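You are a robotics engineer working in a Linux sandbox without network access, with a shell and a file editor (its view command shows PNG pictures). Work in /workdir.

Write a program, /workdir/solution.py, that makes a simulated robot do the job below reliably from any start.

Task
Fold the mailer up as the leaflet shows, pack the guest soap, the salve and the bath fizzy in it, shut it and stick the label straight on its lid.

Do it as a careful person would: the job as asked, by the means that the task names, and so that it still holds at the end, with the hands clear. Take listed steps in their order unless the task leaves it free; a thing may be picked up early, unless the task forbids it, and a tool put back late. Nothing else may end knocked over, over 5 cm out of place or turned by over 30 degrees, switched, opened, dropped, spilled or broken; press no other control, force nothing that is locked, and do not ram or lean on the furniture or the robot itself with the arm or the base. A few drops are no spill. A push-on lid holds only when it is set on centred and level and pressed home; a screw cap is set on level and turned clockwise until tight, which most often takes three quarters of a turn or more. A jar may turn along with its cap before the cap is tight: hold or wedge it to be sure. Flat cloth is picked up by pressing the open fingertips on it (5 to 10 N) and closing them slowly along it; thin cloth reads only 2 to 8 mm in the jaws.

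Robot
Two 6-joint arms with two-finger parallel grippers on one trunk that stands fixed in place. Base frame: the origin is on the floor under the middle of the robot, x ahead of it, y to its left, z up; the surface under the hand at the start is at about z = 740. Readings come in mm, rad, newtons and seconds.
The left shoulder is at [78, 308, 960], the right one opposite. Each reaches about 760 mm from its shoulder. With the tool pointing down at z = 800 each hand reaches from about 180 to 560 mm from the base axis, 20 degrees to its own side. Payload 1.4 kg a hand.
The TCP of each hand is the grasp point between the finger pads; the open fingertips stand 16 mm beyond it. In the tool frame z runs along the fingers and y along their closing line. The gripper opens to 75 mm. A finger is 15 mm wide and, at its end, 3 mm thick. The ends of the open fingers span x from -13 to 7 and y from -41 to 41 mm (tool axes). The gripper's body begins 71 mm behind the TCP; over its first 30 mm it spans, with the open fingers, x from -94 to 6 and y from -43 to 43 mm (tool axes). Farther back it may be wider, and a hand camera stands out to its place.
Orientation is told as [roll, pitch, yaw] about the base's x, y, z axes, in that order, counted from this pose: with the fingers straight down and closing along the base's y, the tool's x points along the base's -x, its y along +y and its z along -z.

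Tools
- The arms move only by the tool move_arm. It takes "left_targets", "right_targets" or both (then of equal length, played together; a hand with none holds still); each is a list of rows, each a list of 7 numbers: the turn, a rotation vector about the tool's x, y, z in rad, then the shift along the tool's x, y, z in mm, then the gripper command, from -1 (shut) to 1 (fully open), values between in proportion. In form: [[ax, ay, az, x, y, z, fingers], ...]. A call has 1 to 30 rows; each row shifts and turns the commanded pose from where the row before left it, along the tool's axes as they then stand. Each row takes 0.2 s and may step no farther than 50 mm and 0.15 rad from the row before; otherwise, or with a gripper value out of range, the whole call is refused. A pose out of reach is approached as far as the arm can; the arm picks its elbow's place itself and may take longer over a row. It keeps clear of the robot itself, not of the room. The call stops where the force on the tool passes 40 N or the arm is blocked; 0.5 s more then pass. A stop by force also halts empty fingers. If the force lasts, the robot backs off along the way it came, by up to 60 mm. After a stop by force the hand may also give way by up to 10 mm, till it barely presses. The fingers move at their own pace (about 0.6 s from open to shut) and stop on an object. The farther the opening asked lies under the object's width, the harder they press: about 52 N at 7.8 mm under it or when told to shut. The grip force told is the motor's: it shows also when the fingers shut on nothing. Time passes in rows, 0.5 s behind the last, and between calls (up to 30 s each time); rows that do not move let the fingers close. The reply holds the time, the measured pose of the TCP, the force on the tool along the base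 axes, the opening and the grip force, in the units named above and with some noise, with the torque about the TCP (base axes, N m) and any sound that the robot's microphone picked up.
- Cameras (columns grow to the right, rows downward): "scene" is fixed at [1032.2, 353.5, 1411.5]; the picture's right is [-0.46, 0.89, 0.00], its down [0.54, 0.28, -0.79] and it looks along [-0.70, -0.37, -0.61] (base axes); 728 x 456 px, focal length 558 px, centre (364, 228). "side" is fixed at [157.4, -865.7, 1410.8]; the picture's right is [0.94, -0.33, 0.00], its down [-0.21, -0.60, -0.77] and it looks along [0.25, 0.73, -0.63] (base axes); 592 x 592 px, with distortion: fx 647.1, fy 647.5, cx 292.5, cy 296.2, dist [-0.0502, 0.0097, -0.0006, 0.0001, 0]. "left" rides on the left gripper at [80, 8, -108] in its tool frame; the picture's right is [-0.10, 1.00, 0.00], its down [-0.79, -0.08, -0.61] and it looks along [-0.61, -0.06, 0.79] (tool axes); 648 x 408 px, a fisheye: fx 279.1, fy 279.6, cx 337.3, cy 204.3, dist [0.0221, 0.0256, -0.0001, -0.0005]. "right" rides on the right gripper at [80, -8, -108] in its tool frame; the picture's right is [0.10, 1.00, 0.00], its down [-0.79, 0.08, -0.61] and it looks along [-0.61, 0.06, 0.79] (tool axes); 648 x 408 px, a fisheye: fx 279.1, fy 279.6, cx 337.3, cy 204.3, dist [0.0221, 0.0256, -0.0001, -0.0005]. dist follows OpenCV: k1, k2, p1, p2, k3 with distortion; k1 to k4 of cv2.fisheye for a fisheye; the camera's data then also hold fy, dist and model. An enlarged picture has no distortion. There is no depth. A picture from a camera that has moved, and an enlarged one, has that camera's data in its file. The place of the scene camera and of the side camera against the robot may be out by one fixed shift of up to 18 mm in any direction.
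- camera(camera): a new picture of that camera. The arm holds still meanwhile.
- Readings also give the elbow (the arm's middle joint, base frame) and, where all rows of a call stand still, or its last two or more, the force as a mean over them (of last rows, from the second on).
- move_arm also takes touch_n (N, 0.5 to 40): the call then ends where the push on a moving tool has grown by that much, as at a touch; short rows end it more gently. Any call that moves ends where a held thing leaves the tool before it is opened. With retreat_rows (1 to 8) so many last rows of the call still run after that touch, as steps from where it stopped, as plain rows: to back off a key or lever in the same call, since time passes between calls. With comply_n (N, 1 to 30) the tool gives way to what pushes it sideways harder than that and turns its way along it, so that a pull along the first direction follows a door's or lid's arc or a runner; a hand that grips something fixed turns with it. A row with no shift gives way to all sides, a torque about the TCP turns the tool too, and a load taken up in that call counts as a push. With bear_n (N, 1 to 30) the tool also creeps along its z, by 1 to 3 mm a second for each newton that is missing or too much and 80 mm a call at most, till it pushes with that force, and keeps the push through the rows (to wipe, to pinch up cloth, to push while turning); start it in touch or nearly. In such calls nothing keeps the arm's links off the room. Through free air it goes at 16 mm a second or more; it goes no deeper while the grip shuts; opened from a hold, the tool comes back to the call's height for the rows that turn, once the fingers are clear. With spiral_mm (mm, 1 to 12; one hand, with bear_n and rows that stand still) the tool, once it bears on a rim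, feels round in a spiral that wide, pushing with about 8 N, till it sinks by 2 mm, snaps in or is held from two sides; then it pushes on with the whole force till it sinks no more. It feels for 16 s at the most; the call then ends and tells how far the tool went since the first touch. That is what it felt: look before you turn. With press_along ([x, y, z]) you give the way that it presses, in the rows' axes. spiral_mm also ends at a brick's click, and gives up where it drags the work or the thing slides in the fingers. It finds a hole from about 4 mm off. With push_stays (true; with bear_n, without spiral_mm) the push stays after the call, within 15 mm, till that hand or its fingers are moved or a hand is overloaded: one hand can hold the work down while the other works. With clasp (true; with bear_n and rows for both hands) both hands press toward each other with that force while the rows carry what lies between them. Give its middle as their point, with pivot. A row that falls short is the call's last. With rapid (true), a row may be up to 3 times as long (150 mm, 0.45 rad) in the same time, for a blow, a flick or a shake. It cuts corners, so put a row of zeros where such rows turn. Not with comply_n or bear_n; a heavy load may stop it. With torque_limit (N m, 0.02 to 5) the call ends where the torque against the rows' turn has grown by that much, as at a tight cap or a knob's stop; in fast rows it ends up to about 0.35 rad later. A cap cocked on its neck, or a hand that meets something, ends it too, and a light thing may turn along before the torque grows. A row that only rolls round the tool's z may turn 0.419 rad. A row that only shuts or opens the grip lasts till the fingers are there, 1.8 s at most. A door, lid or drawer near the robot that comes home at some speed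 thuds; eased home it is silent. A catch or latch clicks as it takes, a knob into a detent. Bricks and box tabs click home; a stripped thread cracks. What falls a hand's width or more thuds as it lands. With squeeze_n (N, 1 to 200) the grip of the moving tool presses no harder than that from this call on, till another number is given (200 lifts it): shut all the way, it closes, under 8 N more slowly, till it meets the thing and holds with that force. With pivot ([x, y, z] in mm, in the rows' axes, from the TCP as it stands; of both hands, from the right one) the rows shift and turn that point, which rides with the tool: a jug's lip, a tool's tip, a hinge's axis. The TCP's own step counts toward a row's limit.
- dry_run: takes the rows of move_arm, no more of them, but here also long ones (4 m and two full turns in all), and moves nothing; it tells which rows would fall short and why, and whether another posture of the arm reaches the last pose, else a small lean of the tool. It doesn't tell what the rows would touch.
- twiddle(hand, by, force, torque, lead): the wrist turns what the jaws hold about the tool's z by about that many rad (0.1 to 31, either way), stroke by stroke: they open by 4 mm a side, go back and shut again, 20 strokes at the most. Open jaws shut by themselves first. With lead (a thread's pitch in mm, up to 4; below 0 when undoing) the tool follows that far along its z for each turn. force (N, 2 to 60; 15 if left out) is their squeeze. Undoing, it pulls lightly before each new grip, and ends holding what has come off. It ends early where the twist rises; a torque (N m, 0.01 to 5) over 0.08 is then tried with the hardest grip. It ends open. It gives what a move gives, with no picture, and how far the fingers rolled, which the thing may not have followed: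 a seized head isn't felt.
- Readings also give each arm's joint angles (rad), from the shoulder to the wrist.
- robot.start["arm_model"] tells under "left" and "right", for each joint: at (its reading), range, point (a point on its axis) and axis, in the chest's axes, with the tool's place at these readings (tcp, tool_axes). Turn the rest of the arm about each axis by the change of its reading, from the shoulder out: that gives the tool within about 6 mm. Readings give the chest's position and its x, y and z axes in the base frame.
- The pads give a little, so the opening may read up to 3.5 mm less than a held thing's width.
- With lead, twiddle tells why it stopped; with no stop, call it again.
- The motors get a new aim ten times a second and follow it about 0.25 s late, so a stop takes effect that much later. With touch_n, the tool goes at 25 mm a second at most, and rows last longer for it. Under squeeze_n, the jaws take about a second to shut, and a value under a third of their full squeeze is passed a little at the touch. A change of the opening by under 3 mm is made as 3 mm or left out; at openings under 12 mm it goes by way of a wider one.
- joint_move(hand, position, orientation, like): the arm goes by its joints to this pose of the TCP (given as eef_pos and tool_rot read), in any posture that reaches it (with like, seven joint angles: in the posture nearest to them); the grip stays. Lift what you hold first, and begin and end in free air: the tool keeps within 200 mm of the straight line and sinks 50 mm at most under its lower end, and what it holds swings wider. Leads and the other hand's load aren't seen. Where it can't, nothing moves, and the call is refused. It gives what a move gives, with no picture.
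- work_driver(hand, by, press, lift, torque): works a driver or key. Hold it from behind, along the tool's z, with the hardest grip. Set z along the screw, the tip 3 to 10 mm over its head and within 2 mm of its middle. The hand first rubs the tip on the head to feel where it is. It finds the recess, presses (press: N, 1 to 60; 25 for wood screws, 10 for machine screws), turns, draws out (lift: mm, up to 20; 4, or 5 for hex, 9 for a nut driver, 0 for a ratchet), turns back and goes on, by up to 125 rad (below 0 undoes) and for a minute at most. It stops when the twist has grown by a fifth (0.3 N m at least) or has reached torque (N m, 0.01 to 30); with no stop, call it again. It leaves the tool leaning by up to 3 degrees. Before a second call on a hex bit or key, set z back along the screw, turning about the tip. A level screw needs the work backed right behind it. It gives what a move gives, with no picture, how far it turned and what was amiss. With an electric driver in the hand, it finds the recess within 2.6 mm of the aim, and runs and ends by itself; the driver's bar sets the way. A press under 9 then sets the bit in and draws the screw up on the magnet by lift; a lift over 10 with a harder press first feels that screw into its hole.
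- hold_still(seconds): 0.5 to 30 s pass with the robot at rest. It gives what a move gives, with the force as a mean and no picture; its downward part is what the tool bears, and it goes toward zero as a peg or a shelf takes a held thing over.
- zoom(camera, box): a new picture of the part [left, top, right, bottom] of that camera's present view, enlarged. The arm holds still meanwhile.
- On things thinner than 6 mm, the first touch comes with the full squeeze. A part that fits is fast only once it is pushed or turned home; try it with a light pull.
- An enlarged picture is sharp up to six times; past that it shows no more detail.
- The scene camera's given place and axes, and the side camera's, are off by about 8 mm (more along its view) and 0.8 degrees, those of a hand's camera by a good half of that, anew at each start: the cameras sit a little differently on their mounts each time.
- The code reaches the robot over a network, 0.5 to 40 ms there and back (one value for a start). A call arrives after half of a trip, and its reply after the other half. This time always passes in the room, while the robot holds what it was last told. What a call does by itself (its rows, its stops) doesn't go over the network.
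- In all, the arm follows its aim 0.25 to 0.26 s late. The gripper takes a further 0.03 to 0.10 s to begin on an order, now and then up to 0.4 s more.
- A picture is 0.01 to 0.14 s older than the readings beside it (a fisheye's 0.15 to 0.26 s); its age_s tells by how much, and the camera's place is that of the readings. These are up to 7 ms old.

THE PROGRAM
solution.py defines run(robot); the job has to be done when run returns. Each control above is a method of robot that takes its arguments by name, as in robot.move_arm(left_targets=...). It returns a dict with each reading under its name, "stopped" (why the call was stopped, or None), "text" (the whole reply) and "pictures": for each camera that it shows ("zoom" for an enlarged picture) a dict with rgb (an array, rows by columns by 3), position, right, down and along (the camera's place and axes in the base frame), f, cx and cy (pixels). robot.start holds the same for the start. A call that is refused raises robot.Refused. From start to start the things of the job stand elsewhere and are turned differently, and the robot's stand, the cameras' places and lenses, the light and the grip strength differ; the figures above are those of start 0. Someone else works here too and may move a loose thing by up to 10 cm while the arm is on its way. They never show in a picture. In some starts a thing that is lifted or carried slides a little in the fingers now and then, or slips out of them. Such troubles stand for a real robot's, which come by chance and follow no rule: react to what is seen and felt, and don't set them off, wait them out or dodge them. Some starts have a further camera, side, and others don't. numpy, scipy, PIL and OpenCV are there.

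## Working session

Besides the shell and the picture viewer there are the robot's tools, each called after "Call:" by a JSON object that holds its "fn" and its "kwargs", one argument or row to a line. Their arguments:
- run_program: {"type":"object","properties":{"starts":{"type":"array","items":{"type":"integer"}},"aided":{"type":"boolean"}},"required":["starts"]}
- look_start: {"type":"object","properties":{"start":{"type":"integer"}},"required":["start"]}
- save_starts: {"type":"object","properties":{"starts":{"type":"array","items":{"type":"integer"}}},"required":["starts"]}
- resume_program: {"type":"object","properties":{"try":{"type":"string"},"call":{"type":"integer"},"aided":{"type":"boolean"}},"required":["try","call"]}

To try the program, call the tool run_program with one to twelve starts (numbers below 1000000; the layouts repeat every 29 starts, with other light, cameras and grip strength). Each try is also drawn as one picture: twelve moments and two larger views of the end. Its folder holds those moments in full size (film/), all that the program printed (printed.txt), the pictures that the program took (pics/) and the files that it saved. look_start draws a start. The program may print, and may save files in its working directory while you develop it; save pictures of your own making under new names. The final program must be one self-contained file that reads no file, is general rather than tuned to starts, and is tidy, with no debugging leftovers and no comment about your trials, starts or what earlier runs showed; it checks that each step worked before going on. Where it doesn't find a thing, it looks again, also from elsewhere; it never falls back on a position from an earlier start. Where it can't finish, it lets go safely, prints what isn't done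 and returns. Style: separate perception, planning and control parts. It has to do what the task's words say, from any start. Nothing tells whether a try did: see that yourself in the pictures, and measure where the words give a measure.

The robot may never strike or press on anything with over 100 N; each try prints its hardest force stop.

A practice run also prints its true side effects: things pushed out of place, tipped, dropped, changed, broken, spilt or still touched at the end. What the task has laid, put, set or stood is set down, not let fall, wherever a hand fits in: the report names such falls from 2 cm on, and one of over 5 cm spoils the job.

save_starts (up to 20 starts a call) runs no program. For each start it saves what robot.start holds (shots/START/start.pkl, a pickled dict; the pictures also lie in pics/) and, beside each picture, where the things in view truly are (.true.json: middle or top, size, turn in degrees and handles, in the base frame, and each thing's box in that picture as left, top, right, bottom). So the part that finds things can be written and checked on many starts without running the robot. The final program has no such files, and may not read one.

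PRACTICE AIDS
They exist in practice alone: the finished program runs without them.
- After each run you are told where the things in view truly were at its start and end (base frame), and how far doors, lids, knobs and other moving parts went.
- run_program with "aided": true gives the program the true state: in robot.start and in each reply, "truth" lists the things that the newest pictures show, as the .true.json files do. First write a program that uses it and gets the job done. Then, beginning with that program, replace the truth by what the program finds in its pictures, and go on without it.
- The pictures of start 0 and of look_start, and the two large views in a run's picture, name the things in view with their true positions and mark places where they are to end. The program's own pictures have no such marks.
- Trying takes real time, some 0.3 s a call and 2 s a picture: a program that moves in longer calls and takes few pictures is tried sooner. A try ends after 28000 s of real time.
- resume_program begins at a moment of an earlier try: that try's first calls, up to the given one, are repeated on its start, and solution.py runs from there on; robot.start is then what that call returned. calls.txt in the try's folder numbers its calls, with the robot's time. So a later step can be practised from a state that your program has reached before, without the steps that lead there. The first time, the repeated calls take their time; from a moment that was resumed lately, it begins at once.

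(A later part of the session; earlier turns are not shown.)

```bash
cd /workdir && ls && ls runs | tail -5 && wc -l src/*.py
```

```text
build.py
des.py
exp
last.sh
lib.py
mont.py
pics
rect.py
runs
shots
sim.py
solution.py
src
start0
summ.py
tmp
044_start3
045_start3
046_start3
047_start3
048_start3
  102 src/00_head.py
   69 src/10_mailer.py
  144 src/20_arm.py
  173 src/30_view.py
   51 src/40_plan.py
   89 src/42_room.py
  254 src/45_folds.py
  138 src/50_control.py
  203 src/60_job.py
 1223 total
```

```bash
cd /workdir && cat src/00_head.py src/10_mailer.py src/40_plan.py src/45_folds.py
```

```text
"""Fold a gift mailer, pack it, shut it and label it.

Lengths are in mm.  A pose is a 4 x 4 matrix.  A hand's pose is that of its fingertips, with the
tool's axes.  The box frame lies on the table under the middle of the mailer's bottom, with X to
the right and Y towards the lid.
"""
import contextlib
import copy
import itertools

import cv2
import numpy as np
from scipy import ndimage
from scipy.optimize import least_squares
from scipy.spatial.distance import cdist

TABLE_Z = 740.0
HANDS = ("left", "right")
SIDE = {"left": -1, "right": 1}
OTHER = {"left": "right", "right": "left"}
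RIGHTWARD, FORWARD, DOWN = np.diag([1.0, -1.0, -1.0])


class Failure(Exception):
    """A step that could not be done."""


# ======================================================================================
# Geometry
# ======================================================================================

def unit(v):
    v = np.asarray(v, float)
    return v / (np.linalg.norm(v, axis=-1, keepdims=True) + 1e-12)


def sind(degrees):
    return np.sin(np.radians(degrees))


def cosd(degrees):
    return np.cos(np.radians(degrees))


def rotation(vector):
    return cv2.Rodrigues(np.asarray(vector, float))[0]


def rotation_vector(matrix):
    axis = np.array([matrix[2, 1] - matrix[1, 2], matrix[0, 2] - matrix[2, 0],
                     matrix[1, 0] - matrix[0, 1]]) / 2
    sine = np.linalg.norm(axis)
    return axis * np.arctan2(sine, (np.trace(matrix) - 1) / 2) / max(sine, 1e-12)


def pose(position=(0, 0, 0), axes=None):
    result = np.eye(4)
    result[:3, 3] = position
    if axes is not None:
        result[:3, :3] = axes
    return result


def inverse(frame):
    return pose(-frame[:3, :3].T @ frame[:3, 3], frame[:3, :3].T)


def apply(frame, points):
    return np.asarray(points, float) @ frame[:3, :3].T + frame[:3, 3]


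def on_table(x, y, yaw):
    """The frame that lies on the table at x, y, turned by yaw degrees."""
    return pose((x, y, TABLE_Z), rotation((0, 0, np.radians(yaw))))


def place_of(frame):
    """x, y and yaw of a frame that lies on the table."""
    return np.array([frame[0, 3], frame[1, 3], np.degrees(np.arctan2(frame[1, 0], frame[0, 0]))])


def turn_about(point, axis, degrees):
    axes = rotation(unit(axis) * np.radians(degrees))
    return pose(point - axes @ np.asarray(point, float), axes)


def blend(first, second, share):
    turn = rotation_vector(first[:3, :3].T @ second[:3, :3])
    return pose(first[:3, 3] + share * (second[:3, 3] - first[:3, 3]),
                first[:3, :3] @ rotation(share * turn))


def separation(first, second):
    """Distance (mm) and angle (rad) between two poses."""
    return (np.linalg.norm(first[:3, 3] - second[:3, 3]),
            np.linalg.norm(rotation_vector(first[:3, :3].T @ second[:3, :3])))


def arc(x, y, radius, start, end, count=5):
    return [(x + radius * cosd(a), y + radius * sind(a)) for a in np.linspace(start, end, count)]


# ======================================================================================
# The mailer: its panels as they lie in the flat blank
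# ======================================================================================

CARD = 3.0


class Panel:
    """A stiff piece of the blank; it rises about a crease through `hinge` on its parent."""

    def __init__(self, parent, hinge, outward, outline):
        self.parent = parent
        self.hinge = np.array([*hinge, CARD / 2])
        self.axis = np.cross([*outward, 0], [0, 0, 1.0])
        self.outline = np.array(outline, float)

    def samples(self, step=16):
        """Points that are spread evenly over the panel."""
        low, high = self.outline.min(0), self.outline.max(0)
        xs, ys = (np.linspace(a, b, 2 + int((b - a) / step)) for a, b in zip(low, high))
        return [(x, y, CARD / 2) for x in xs for y in ys
                if cv2.pointPolygonTest(self.outline.astype(np.float32), (x, y), True) > -4]


def make_panels():
    def both_halves(half):
        return half + [(-x, y) for x, y in half[::-1] if abs(x) > 1e-6]

    panels = {
        "bottom": Panel(None, (0, 0), (0, 1), both_halves([(98, -56.5), (98, 56.5)])),
        "front": Panel("bottom", (0, -56.5), (0, -1),
                       both_halves(arc(0, -114.3, 11, 90, 0) + [(95, -114.3), (95, -56.5)])),
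        "back": Panel("bottom", (0, 56.5), (0, 1), both_halves([(95, 56.5), (95, 114.3)])),
        "lid": Panel("back", (0, 114.3), (0, 1), both_halves([(87, 114.3), (87, 223)])),
        "tuck": Panel("lid", (0, 223), (0, 1), both_halves([(82, 223)] + arc(60, 252, 22, 0, 90))),
    }
    ear = [(95, 59.5), (142, 59.5), (147, 64.5), (147, 96), (122, 110), (95, 112)]
    wings = [
        ("front ear", "front", 95, [(x, -y) for x, y in ear[::-1]]),
        ("back ear", "back", 95, ear),
        ("outer", "bottom", 98, [(98, -56.5), (101, -57.7), (156, -57.7), (156, 57.7),
                                 (101, 57.7), (98, 56.5)]),
        ("top", "{} outer", 156, [(156, -54), (163, -54), (163, 54), (156, 54)]),
        ("inner", "{} top", 163, [(163, -54), (218.5, -50.5), (218.5, 50.5), (163, 54)]),
        ("flap", "lid", 87, [(87, 116), (95, 117.5), (105, 123), (115, 132.5), (125, 145.5),
                             (135, 162), (135, 199), (87, 216)]),
    ]
    for hand, side in SIDE.items():
        for name, parent, crease, outline in wings:
            panels[f"{hand} {name}"] = Panel(parent.format(hand), (side * crease, 0), (side, 0),
                                             [(side * x, y) for x, y in outline[::side]])
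    return panels


PANELS = make_panels()
SLOTS = [np.array([(89, 18), (93.5, 18), (93.5, 41), (89, 41)]) * (sx, sy)
         for sx in (-1, 1) for sy in (-1, 1)]


def panel_frames(angles):
    """Where each panel of the flat blank is carried by the given crease angles (degrees)."""
    frames = {"bottom": np.eye(4)}
    for name, panel in PANELS.items():
        if panel.parent:
            frames[name] = frames[panel.parent] @ turn_about(panel.hinge, panel.axis,
                                                             angles.get(name, 0.0))
    return frames


# ======================================================================================
# Planning
# ======================================================================================

OVERFOLD = 142.0    # card that is held this far over springs back to nearly square
SETTING_TIME = 5.0  # s for which a crease is held bent
DRAG_EXCESS = 1.3   # fingertips creep on the card that they drag
THRUST = 12.0       # N against a cut edge, so that friction can lift it
ELBOW_ROOM = 25.0   # what an arm keeps free around it on its way
FORK = 40.0         # opening of a hand that has one finger under a panel and one over it


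def sprung_back(degrees):
    """Where a crease comes to rest after it was held at this angle."""
    return 0.655 * (degrees - 12)


def grip(position, heading=-90.0, lean=(0.0, 0.0)):
    """A fingertip pose.

    With the fingers straight down, `heading` is the direction (degrees from X) in which the
    camera stands out; the hand is then leant over its tips by `lean` degrees towards X and Y.
    """
    upright = np.array([[cosd(heading), sind(heading), 0], [sind(heading), -cosd(heading), 0],
                        [0, 0, -1]]).T
    return pose(position, rotation(np.radians([-lean[1], lean[0], 0])) @ upright)


def rest_pose(hand):
    return grip((290, -SIDE[hand] * 310, TABLE_Z + 220), 180)


def survey_poses(hand, blank):
    """Varied poses from which a hand's camera sees most of the flat blank."""
    side = SIDE[hand]
    x, y, _ = apply(blank, (0, 30, 0))
    frame = on_table(np.clip(x, 320, 420), y, -90)
    wishes = [(0, 30, 150, 0, (0, 0)), (60, 20, 105, 0, (40, 0)), (90, -10, 105, 60, (35, -10)),
              (0, -10, 115, 110, (10, 10)), (-40, 10, 105, 50, (-15, 0)), (0, 40, 110, 10, (0, -25)),
              (90, 30, 105, -50, (15, -10)), (60, 0, 110, -30, (20, 20)), (-30, 10, 105, 20, (30, 10))]
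    poses = []
    for aside, ahead, up, turn, lean in wishes:
        for back in range(0, 200, 20):
            wish = frame @ grip((side * (aside + back), ahead - 0.6 * back, up), -90 + side * turn,
                                (side * lean[0], lean[1]))
            if joint_margin(hand, wish) > 0.2:
                poses.append(wish)
                break
    return poses


# The strokes below are laid out in the box frame for the right hand; `for_hand` mirrors them.

class Waypoint:
    """Where a hand is to be, how far open, and with what force (N) it is to push there.

    With `finger`, the position is that of the inner face of the finger that lies in that direction.
    """

    def __init__(self, position, heading, lean=(0, 0), opening=0.0, force=(0, 0, 0), finger=None):
        self.pose = grip(position, heading, lean)
        if finger is not None:
            self.pose = self.pose @ pose((0, -np.sign(self.pose[:3, 1] @ finger) * opening / 2, 0))
        self.opening = opening
        self.force = np.array(force, float)

    def but(self, shift=(0, 0, 0), back=0.0, **changes):
        """A copy that is shifted, drawn back along the fingers, or otherwise changed."""
        result = copy.copy(self)
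        vars(result).update(changes)
        result.pose = pose(shift) @ result.pose @ pose((0, 0, -back))
        return result

    def against(self, direction, newtons=0.0):
        """A copy whose fingertips' foremost corner in that direction, not their middle, is there."""
        reach = np.abs(np.asarray(direction) @ self.pose[:3, :2]) @ (TIP_WIDTH / 2, TIP_THICKNESS)
        return self.but(-reach * np.asarray(direction), force=newtons * np.asarray(direction))


def for_hand(hand, stroke):
    if hand == "right":
        return stroke
    flip = np.diag([-1.0, 1.0, 1.0, 1.0])
    return [step.but(pose=flip @ step.pose @ MIRROR, force=flip[:3, :3] @ step.force) for step in stroke]


def pushing_panel(name, spot, angles, heading, lean, newtons=0.0):
    """Shut fingertips on the outer face of a panel, at a spot given as in the flat blank."""
    frame = panel_frames(angles)[name]
    return Waypoint(apply(frame, (*spot, 0)), heading, lean).against(frame[:3, 2], newtons)


def pin_down(spot, heading, lean, against=(0, 0)):
    """A fingertip comes down on the flat card and keeps it from sliding."""
    touch = Waypoint((*spot, CARD), heading, lean).against(DOWN)
    stroke = [touch.but((0, 0, 70)), touch.but((0, 0, 6)), touch.but(force=15 * DOWN)]
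    return stroke + any(against) * [touch.but(force=20 * DOWN + 6 * np.array([*against, 0]))]


def plan_pin(room, hand, box, spots, obstacles, against=(0, 0)):
    """The most upright pin, on the earliest of these spots, that leaves the arm enough room."""
    def merit(choice):
        rank, heading, *lean = choice
        above, low = (box @ step.pose for step in for_hand(hand, pin_down(spots[rank], heading, lean)[:2]))
        angles = joint_angles(hand, low)
        space = min(room.margin(hand, above), room.margin(hand, low), gap_between(arm_balls(hand, angles), obstacles),
                    gap_between(arm_balls(hand, angles, 0.0, 30), obstacles) + 8)
        return min(space, 22) - 0.1 * np.hypot(*lean) - 0.01 * abs(heading) - 2 * rank

    rank, heading, *lean = best = max(itertools.product(range(len(spots)), range(-90, 31, 15), range(0, 49, 8),
                                                        range(-32, 9, 8)), key=merit)
    print("pin", hand, spots[rank], heading, lean, round(merit(best)))
    return pin_down(spots[rank], heading, lean, against)


def drag(motion):
    """For each hand, the stroke that slides the mailer over the table by pressing on its bottom."""
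    strokes = {}
    for hand, side in SIDE.items():
        touch = Waypoint((70, 0, CARD), -60, (8, -12)).against(DOWN)
        x, y, turn = place_of(motion) * (side, 1, side) * DRAG_EXCESS
        poses = [pose((share * x, share * y, 0), rotation((0, 0, np.radians(share * turn)))) @ touch.pose
                 for share in np.linspace(0, 1, 5)]
        pull = 6 * (DOWN + 0.6 * unit(poses[-1][:3, 3] - poses[0][:3, 3]))
        end = touch.but(pose=poses[-1])
        strokes[hand] = ([touch.but((0, 0, 90)), touch.but((0, 0, 6)), touch.but(force=6 * DOWN)]
                         + [touch.but(pose=p, force=pull) for p in poses]
                         + [end.but((0, 0, 6)), end.but((0, 0, 90))])
    return strokes


def lift_edge(edge, outward, heading, length, degrees):
    """One finger presses against a flat panel's cut edge and, by friction, bends it up a little."""
    outward = np.array([*outward, 0.0])
    touch = Waypoint((*edge, 0.5), heading, 11 * outward[:2], FORK, finger=outward)
    beside = touch.but(4 * outward)
    stroke = [beside.but((0, 0, 60)), beside.but((0, 0, 5)), beside.but(force=4 * DOWN)]
    stroke += [touch.but(force=press * DOWN - thrust * outward)
               for press, thrust in ((5, 4), (5, 8), (10, 8), (11, THRUST), (7, THRUST), (3, THRUST))]
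    for angle in np.linspace(0, degrees, 5):
        along = cosd(angle) * outward - sind(angle) * DOWN
        stroke.append(touch.but(length * (along - outward), force=-THRUST * along))
    slack = stroke[-1].but(force=np.zeros(3))
    return stroke + 7 * stroke[-1:] + [slack, beside.but(8 * outward - 0.7 * slack.pose[2, 3] * DOWN)]


def scoop_flap():
    """One finger goes in under the bent-up flap."""
    def fork(x, z, lean):
        return Waypoint((x, 175, z), -90, (lean, 0), FORK, finger=RIGHTWARD)

    return [fork(146, 20, 25), fork(143, 3, 35), fork(124, 3, 38), fork(112, 11, 40), fork(103, 16, 40)]


class Heave:
    """A hand pinches a lid flap and carries the back wall over with it.

    `start` and `end` hold the wall's and the flap's angle.  At no slant the fingers come from the
    side, at 90 degrees they would come from the tuck.
    """

    def __init__(self, slant, start, end):
        self.slant, self.start, self.end = slant, start, end
        self.sprung = (sprung_back(end[0]), np.clip(end[1], 5, 25))

    def hold(self, wall, flap, opening=0.0, newtons=0.0):
        spot = np.array([107, 175, CARD / 2])
        frames = panel_frames({"back": wall, "right flap": flap})
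        flat = Waypoint(spot, -90, (90, 0), opening, newtons * frames["back"][:3, 2])
        return flat.but(pose=frames["right flap"] @ turn_about(spot, (0, 0, 1), self.slant) @ flat.pose)

    def pull(self):
        return ([self.hold(*self.start, 14), self.hold(*self.start)]
                + [self.hold(wall, flap, newtons=wall / 24) for wall, flap in np.linspace(self.start, self.end, 8)])

    def relax(self):
        return [self.hold(*angles) for angles in np.linspace(self.end, self.sprung, 5)]

    def tilt(self):
        """The lid is leant back so far that the blank's front comes off the table."""
        wall = self.sprung[0] - 25
        return [self.hold(wall, np.interp(wall, *zip(self.start, self.end))).but((0, 0, 10))]

    def leave(self):
        return [self.hold(*self.end, 50).but(back=back) for back in (0, 42)]


def plan_heave(room, hand, box, wall, farthest, goal):
    """The heave that takes the back wall farthest on from this angle and lets go with the box at `goal`."""
    def usable(stroke, frame=box):
        return all(room.margin(hand, frame @ step.pose) > 14 for step in for_hand(hand, stroke))

    for end in np.arange(farthest, wall + 20, -4):
        for slant, last in itertools.product(range(-10, 55, 4), range(40, -1, -8)):
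            heave = Heave(slant, None, (end, last))
            if usable([heave.hold(end, last)]):
                for first in range(20, 51, 5) if wall else range(50, 66, 5):
                    heave.start = (wall, first)
                    if usable(heave.pull()) and usable(heave.leave() if wall else heave.tilt(), goal):
                        return heave
    raise Failure("the lid's flap is out of reach")


def press_back_wall(start):
    """Shut fingertips take over the leaning back wall, press it far down, and let it rise again."""
    def push(angle, newtons=0.0, lean=4):
        touch = pushing_panel("back", (45, 118), {"back": angle}, 0, (28, lean))
        return touch.but(force=newtons * (DOWN + 0.3 * FORWARD))

    away = push(66, 0, 14)
    return ([push(start - 25).but((20, 20, 50)), push(start - 15), push(start, 7)],
            [push(angle, 11) for angle in np.linspace(start, OVERFOLD + 2, 4)],
            [push(125, 5), push(110, 2, 8), push(90, 0, 14), away, away.but((30, 8, 30))])


def catch_front_wall():
    """One finger presses the raised wall down to a known height, the other goes in under its edge."""
    def fork(y, z, opening, lean=25):
        return Waypoint((66, y, z), 0, (10, -lean), opening, finger=FORWARD)

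    return [fork(-124, 85, 65), fork(-126, 17, 48), fork(-100, 12, 44), fork(-96, 17, 24), fork(-82, 32, 8),
            fork(-74, 38, 0)]


def holding_front(angle, radius=36.0, opening=0.0, x=50.0, slant=28.0):
    """Fingers that pinch the front wall from above, their tips `radius` from its crease."""
    spot = np.array([x, -56.5 - radius, CARD / 2])
    flat = Waypoint(spot, 0, (0, -90), opening)
    return flat.but(pose=panel_frames({"front": angle})["front"] @ turn_about(spot, (0, 0, 1), slant) @ flat.pose)


def anchor_front_wall(*pushes):
    """The half-raised wall is held down on the table against these pushes (N) from behind."""
    return [holding_front(62, 42, 0, 66, 14).but(force=4 * DOWN - newtons * FORWARD) for newtons in pushes]


def fold_front_wall(start):
    """The stroke that pushes the front wall over with one finger, and the one that leaves it."""
    def push(angle, radius=47.0, newtons=0.0):
        frame = panel_frames({"front": angle})["front"]
        return Waypoint(apply(frame, (36, -56.5 - radius, 0)), 0, (30, -np.interp(angle, (60, 100), (18, 0))),
                        16, newtons * frame[:3, 2], FORWARD).but((0, 0, 3 * (angle > 90)))

    return ([push(start - 15, 72).but((0, 0, 50)), push(start - 25, 62),
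             *(push(angle, 44, max(angle - 30, 0) / 12) for angle in np.linspace(start - 15, OVERFOLD, 8))],
            [push(110, 44, 3), push(80, 44), push(62, 47), push(62, 47).but((0, 0, 45))])


def fold_ear(wall, wall_angle):
    """The stroke that pushes an ear round, and the one that leaves it."""
    name = f"right {wall} ear"
    y, first, last = {"front": (-84, (-45, 30, -5), (0, 16, 0)),
                      "back": (84, (-70, 39, 3), (-120, 49, -32))}[wall]

    def push(angle):
        heading, *lean = (np.interp(angle, (-25, OVERFOLD), ends) for ends in zip(first, last))
        return pushing_panel(name, (133, y), {wall: wall_angle + 5 * sind(angle + 30), name: angle},
                             heading, lean, max(angle, 0) / 75)

    clear = push(50).but((0, 0, 30), back=30)
    return ([push(-25).but((25, -15, 60)), *map(push, np.linspace(-25, OVERFOLD, 9))],
            [push(110), push(80), push(55), clear, clear.but((30, 0, 50))])


def inner_wall(outer, bend):
    return panel_frames({"right outer": outer, "right top": bend / 2, "right inner": bend / 2})["right inner"]


def holding_wing(outer, bend, opening=0.0):
    """Fingers that pinch the wing's free end."""
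    flat = Waypoint((200, 0, CARD / 2), -90, (90, 0), opening)
    slant = turn_about(flat.pose[:3, 3], DOWN, outer / 3.5)
    return flat.but(pose=inner_wall(outer, bend) @ slant @ flat.pose, force=-RIGHTWARD * outer / 30)


def scoop_wing():
    """One finger goes in under the wing's bent-up end."""
    def fork(x, z, lean):
        return Waypoint((x, 0, z), -90, (lean, 0), FORK, finger=RIGHTWARD)

    return [fork(230, 60, 28), fork(230, 12, 28), fork(204, 9, 34), fork(197, 16, 38),
            holding_wing(12, 42, 14), holding_wing(12, 42)]


def raise_wing():
    return [holding_wing(outer, bend) for outer, bend in np.linspace((12, 42), (92, 8), 7)]


def leave_wing():
    slack = holding_wing(56, 18).but(force=np.zeros(3))
    return [holding_wing(74, 14), slack, slack.but(opening=20), slack.but(back=32, opening=20)]


def roll_wing():
    """The inner finger pushes the wing up and over; both then squeeze it into a double wall."""
    def lead(outer, bend, lean, opening, reach=34):
        return Waypoint(apply(inner_wall(outer, bend), (162 + reach, -18, 0)), -90, (lean, -21), opening,
                        finger=-RIGHTWARD)

    return [lead(35, 15, 20, 0, 75), lead(35, 15, 25, 0), lead(53, 22, 25, 30), lead(72, 45, 25, 55),
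            lead(82, 70, 28, 58), lead(82, 100, 28, 58), lead(84, 108, 26, 48),
            lead(89, 120, 20, 40), lead(90, 140, 12, 31), lead(90, 160, 4, 20, 37), lead(90, 175, 0, 11, 40),
            lead(90, 180, 0, 0, 40).but((4, 0, 0))]
```

```bash
cd /workdir && cat src/50_control.py src/60_job.py
```

```text
# ======================================================================================
# Control
# ======================================================================================

def read_tip(reply, hand):
    """A hand's fingertip pose as its motors tell it."""
    roll, pitch, yaw = reply[f"{hand}_tool_rot"]
    axes = (rotation((0, 0, yaw)) @ rotation((0, pitch, 0)) @ rotation((roll, 0, 0))
            @ np.diag([-1.0, 1.0, -1.0]))
    return pose(reply[f"{hand}_eef_pos"], axes) @ pose(TIP_FROM_TCP)


class Rig:
    """Moves the hands to true poses and takes pictures whose cameras stand at true poses."""

    ROW_SECONDS, ROWS_PER_CALL = 0.2, 30

    def __init__(self, robot):
        self.robot = robot
        self.readings = {k: v for k, v in robot.start.items() if k != "pictures"}
        self.lenses = {name: View(picture) for name, picture in robot.start["pictures"].items()}
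        self.fixed = {name: np.eye(4) for name in self.lenses if name not in HANDS}
        self.command = {hand: self.read(hand) for hand in HANDS}
        self.opening = {hand: FULL_GAP for hand in HANDS}
        self.models = {hand: ArmModel(hand, inverse(self.read(hand)) @ self.lenses[hand].pose)
                       for hand in HANDS}

    def read(self, hand):
        return read_tip(self.readings, hand)

    def tip(self, hand):
        return self.models[hand].true_pose(self.read(hand))

    def aim(self, hand):
        return self.models[hand].true_pose(self.command[hand])

    def gap(self, hand):
        return self.readings[f"{hand}_finger_gap"]

    def force(self, hand):
        return np.array(self.readings[f"{hand}_contact_force"])

    def note(self, reply):
        self.readings.update({k: v for k, v in reply.items() if k != "pictures"})
        return reply["stopped"]

    def camera_pose(self, camera):
        if camera in HANDS:
            return self.models[camera].camera_on(self.tip(camera))
        return self.fixed[camera] @ self.lenses[camera].pose

    def look(self, camera, points=None):
        """A new picture; with points, an enlarged one that just holds them."""
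        lens = self.lenses[camera]
        told = self.read(camera) @ self.models[camera].mount if camera in HANDS else lens.pose
        true = self.camera_pose(camera)
        if points is None:
            view = View(self.robot.camera(camera=camera)["pictures"][camera])
        else:
            pixels = lens.pixels(apply(lens.pose @ inverse(true), points))
            low = np.clip(pixels.min(0), 0, lens.size - 24)
            high = np.clip(pixels.max(0), low + 24, lens.size)
            box = [int(v) for v in (*low, *high)]
            view = View(self.robot.zoom(camera=camera, box=box)["pictures"]["zoom"])
        view.pose = true @ inverse(told) @ view.pose
        return view

    def wait(self, seconds=0.5):
        self.note(self.robot.hold_still(seconds=seconds))

    def move(self, paths, speed=150.0, **options):
        """Play a list of (true pose, opening) for one hand or both; returns why it stopped."""
        aims = subdivide({hand: [(self.aim(hand), self.opening[hand])] + path for hand, path in paths.items()},
                         speed * self.ROW_SECONDS, 0.13)
        aims = subdivide({hand: [(self.command[hand], self.opening[hand])]
                          + [(within_reach(hand, self.models[hand].read_pose(tip)), opening)
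                             for tip, opening in rows] for hand, rows in aims.items()}, 46, 0.145)
        for first in range(0, len(next(iter(aims.values()))), self.ROWS_PER_CALL):
            stopped = self.play({hand: rows[first:first + self.ROWS_PER_CALL]
                                 for hand, rows in aims.items()}, **options)
            if stopped:
                return stopped
        return None

    def jump(self, hand, tip):
        """Go by the joints to a pose in free air, after which the commanded pose is known for sure."""
        read = self.models[hand].read_pose(tip)
        axes = read[:3, :3] @ np.diag([-1.0, 1.0, -1.0])
        turns = np.arctan2(axes[2, 1], axes[2, 2]), -np.arcsin(axes[2, 0]), np.arctan2(axes[1, 0], axes[0, 0])
        self.note(self.robot.joint_move(hand=hand, position=apply(read, -TIP_FROM_TCP).tolist(),
                                        orientation=[float(turn) for turn in turns]))
        self.command[hand] = read

    def play(self, aims, **options):
        """One call of move_arm through these (read pose, opening) rows."""
        trails, targets = {}, {}
        for hand, rows in aims.items():
            trails[hand] = [self.command[hand]] + [aim for aim, _ in rows]
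            tcps = [tip @ pose(-TIP_FROM_TCP) for tip in trails[hand]]
            steps = [inverse(a) @ b for a, b in zip(tcps, tcps[1:])]
            targets[f"{hand}_targets"] = [
                [*rotation_vector(step[:3, :3]).tolist(), *step[:3, 3].tolist(),
                 float(np.clip(2 * opening / FULL_GAP - 1, -1, 1))]
                for step, (_, opening) in zip(steps, rows)]
        stopped = self.note(self.robot.move_arm(**targets, **options))
        for hand, rows in aims.items():
            self.command[hand], self.opening[hand] = rows[-1]
            if stopped:
                self.command[hand], row = nearest_on(trails[hand], self.read(hand))
                self.opening[hand] = rows[row][1]
                if "now the measured one" in stopped:
                    self.command[hand] = self.read(hand)
            if f"{hand} hand out of reach" in self.readings["text"]:
                self.command[hand], stopped = self.read(hand), stopped or "out of reach"
        return stopped


def subdivide(paths, *longest):
    """Rows that lead along paths of (pose, opening) in step, none longer than these mm and rad."""
    rows = {hand: [] for hand in paths}
    for index in range(1, max(map(len, paths.values()))):
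        legs = {hand: (path + index * path[-1:])[index - 1:index + 1] for hand, path in paths.items()}
        spans = np.array([separation(start[0], end[0]) for start, end in legs.values()])
        count = max(1, int(np.ceil((spans / longest).max())))
        for hand, ((start, was), (end, opening)) in legs.items():
            rows[hand] += [(blend(start, end, share), was + share * (opening - was))
                           for share in np.arange(1, count + 1) / count]
    return rows


def nearest_on(trail, reached):
    """The pose on a trail of poses that lies nearest to the reached one, and its row."""
    shares = np.linspace(0, 1, 21)
    candidates = [(blend(a, b, share), row)
                  for row, (a, b) in enumerate(zip(trail, trail[1:])) for share in shares]
    return min(candidates, key=lambda c: np.hypot(*np.multiply(separation(c[0], reached), (1, 100))))


# ======================================================================================
# The job
# ======================================================================================

class Job:
    def __init__(self, robot):
        self.rig = Rig(robot)
        self.box = None
        self.angles = {}
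        self.last = {}

    def travel(self, goals, opening=0.0):
        rig = self.rig
        paths = {}
        for hand, goal in goals.items():
            other = OTHER[hand]
            obstacles = np.vstack([other_arm_balls(other, rig.tip(other), rig.opening[other]),
                                   mailer_balls(self.box, self.angles)])
            poses, shortfall = self.room.route(hand, rig.aim(hand), goal, max(opening, rig.opening[hand]), obstacles)
            if shortfall > 0:
                print('route short', hand, round(shortfall))
            paths[hand] = [(p, opening) for p in poses]
        return rig.move(paths, 230)

    def path(self, hand, stroke):
        return [(pushing(hand, self.box @ step.pose, self.box[:3, :3] @ step.force), step.opening)
                for step in for_hand(hand, stroke)]

    def here(self, hand):
        """The waypoint at which a hand is aimed now."""
        step = Waypoint((0, 0, 0), 0, opening=self.rig.opening[hand])
        return for_hand(hand, [step.but(pose=inverse(self.box) @ self.rig.aim(hand))])[0]

    def go_both(self, strokes, speed=50, **options):
        self.last.update({hand: stroke[-1] for hand, stroke in strokes.items()})
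        return self.rig.move({hand: self.path(hand, stroke) for hand, stroke in strokes.items()}, speed, **options)

    def go(self, hand, stroke, speed=50, **options):
        return self.go_both({hand: stroke}, speed, **options)

    def do(self, hand, stroke, speed=50, **options):
        """Travel to a stroke's start, and play it."""
        self.travel({hand: self.path(hand, stroke[:1])[0][0]}, stroke[0].opening)
        return self.go(hand, stroke, speed, **options)

    def withdraw(self, hand, *shifts):
        self.go(hand, [self.last[hand].but(shift, force=np.zeros(3)) for shift in shifts], 120)

    def rest(self, *hands):
        self.travel({hand: rest_pose(hand) for hand in hands or HANDS})

    @contextlib.contextmanager
    def pinned(self, hand, spots, stroke, *folds, against=(0, 0)):
        """This hand holds the mailer down, out of the way of the other's stroke and of these folds."""
        other = OTHER[hand]
        obstacles = np.vstack([mailer_balls(self.box, self.angles | fold) for fold in ({}, *folds)]
                              + [other_arm_balls(other, self.box @ step.pose, step.opening)
                                 for step in for_hand(other, stroke)])
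        pin = plan_pin(self.room, hand, self.box, spots, obstacles[obstacles[:, 2] > TABLE_Z + 5], against)
        self.do(hand, pin, 80)
        yield
        self.go(hand, pin[1::-1], 120)

    def shift_box(self, goal, tolerance=6):
        for _ in range(6):
            strokes = drag(inverse(self.box) @ goal)
            if max(separation(stroke[1].pose, stroke[-2].pose)[0] for stroke in strokes.values()) < tolerance:
                break
            paths = {hand: self.path(hand, strokes[hand]) for hand in HANDS}
            self.travel({hand: paths[hand][0][0] for hand in HANDS})
            self.rig.move({hand: paths[hand][1:2] for hand in HANDS}, 100)
            self.rig.move({hand: paths[hand][2:-2] for hand in HANDS}, 30)
            self.rig.move({hand: paths[hand][-2:] for hand in HANDS}, 120)
            self.observe()
        self.rest()

    def heave(self, hand, heave):
        self.go(hand, heave.pull())
        self.rig.wait(SETTING_TIME)
        self.mark(f"heave {heave.slant} {heave.start} {heave.end}", "back")
        self.go(hand, heave.relax(), 80)
        self.angles["back"] = heave.sprung[0]

    def carry_box(self, hand, goal):
        self.box = goal
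        self.go(hand, [self.last[hand]])

    def fold_walls(self, goal):
        lift = lift_edge((135, 176), (1, 0), -90, 48, 40)
        with self.pinned("left", [(x, 172) for x in (30, 50, 70)], lift, against=(-1, 0)):
            self.do("right", lift)
            self.mark("lift", "right flap")
        first = plan_heave(self.room, "right", self.box, 0, 94, goal)
        with self.pinned("left", [(10, -20)], first.pull(), {"back": first.end[0]}):
            self.do("right", scoop_flap())
            self.heave("right", first)
        self.rest("left")
        self.carry_box("right", goal)
        catch = catch_front_wall()
        self.do("left", catch[:1])
        self.go("right", first.tilt())
        self.mark("tilt", "back", "front")
        self.go("left", catch[1:3])
        self.go_both({"left": catch[3:], "right": [first.relax()[-1].but((0, 6, 0))]})
        self.mark("catch", "front")
        self.go("right", [first.hold(*first.sprung, 30)])
        self.go("left", anchor_front_wall(0))
        self.observe("back")
        second = plan_heave(self.room, "right", self.box, self.angles["back"] + 8, 126, self.box)
        self.go("right", [second.hold(*second.start, 30)] + second.pull()[:2])
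        self.go_both({"right": second.pull()[2:], "left": anchor_front_wall(0, 1, 2, 3, 3, 3, 3, 3)})
        self.mark(f"heave {second.slant} {second.start} {second.end}", "back")
        self.leave_front_wall("left")
        self.observe("back")
        meet, press, leave = press_back_wall(self.angles["back"])
        self.do("left", meet)
        self.mark("meet", "back")
        self.go("right", second.leave(), 80)
        self.mark("left", "back")
        self.go("left", press)
        self.rig.wait(SETTING_TIME)
        self.mark("pressed", "back")
        self.go("left", leave, 80)
        self.mark("let go", "back")

    def fold_front_wall(self):
        self.observe("front", "back")
        push, leave = fold_front_wall(self.angles["front"])
        with self.pinned("left", [(x, 18) for x in (20, 35, 50)], push, {"front": OVERFOLD}, against=(0, -0.4)):
            self.do("right", push)
            self.rig.wait(SETTING_TIME)
            self.mark("front", "front")
            self.go("right", leave, 80)

    def take_front_wall(self, hand, goal):
        self.observe("front")
        wall = self.angles["front"]
        around = holding_front(max(wall, 68), opening=36)
        around = around.but(holding_front(wall).pose[:3, 3] - around.pose[:3, 3])
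        self.do(hand, [around.but((0, -4, 0), back=45), around.but((0, -4, 0)), around.but(opening=0.0), holding_front(95)])
        self.carry_box(hand, goal)
        self.angles["front"] = 90

    def leave_front_wall(self, hand):
        held = self.last[hand].but(force=np.zeros(3))
        self.go(hand, [held] + [held.but((0, -4, 0), back, opening=44) for back in (0, 40)], 80)

    def fold_ears(self, hand):
        for wall in ("back", "front"):
            self.observe(wall)
            push, leave = fold_ear(wall, self.angles[wall])
            self.do(hand, push)
            self.rig.wait(SETTING_TIME)
            self.mark("ear", f"{hand} {wall} ear", wall)
            self.go(hand, leave, 80)

    def fold_side(self, hand):
        holder = OTHER[hand]
        self.observe()
        level, scoop = self.here(holder), scoop_wing()
        self.do(hand, scoop[:1])
        self.go(holder, [level.but(pose=turn_about((98, 0, 0), (0, 1, 0), 9) @ level.pose)])
        self.mark("rolled up", f"{hand} inner")
        self.go(hand, scoop[1:3])
        self.go_both({hand: scoop[3:], holder: [level]})
        self.mark("pinch", f"{hand} inner")
        self.go(hand, raise_wing())
        self.rig.wait(SETTING_TIME)
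        self.mark("raised", f"{hand} inner")
        self.go(hand, leave_wing(), 80)
        self.mark("left", f"{hand} inner")

    def roll_side(self, hand):
        self.do(hand, roll_wing())
        self.mark("rolled", f"{hand} inner")
        self.go(hand, [self.last[hand].but(opening=30)] * 2)
        self.withdraw(hand, (0, -30, 90))
        self.mark("done", f"{hand} inner")

    def survey(self):
        rig = self.rig
        self.travel({hand: rest_pose(hand) for hand in HANDS})
        blank, score = find_blank([rig.look(camera) for camera in rig.lenses])
        sightings = []
        for hand in HANDS:
            for goal in survey_poses(hand, blank):
                self.travel({hand: goal})
                rig.wait()
                seen = locate_camera(rig.look(hand), blank)
                if seen is not None:
                    sightings.append((hand, rig.read(hand), seen))
            self.travel({hand: rest_pose(hand)})
        self.box, error = calibrate(rig.models, sightings, blank)
        self.sightings = sightings
        print("survey", round(score, 2), len(sightings), round(error, 2), place_of(self.box).round(1))
        corners = apply(self.box, [(x, y, 0) for x in (-230, 230) for y in (-130, 280)])
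        for camera in rig.fixed:
            view = rig.look(camera, corners)
            seen = locate_camera(view, self.box)
            if seen is not None:
                rig.fixed[camera] = self.box @ seen @ inverse(view.pose)
```

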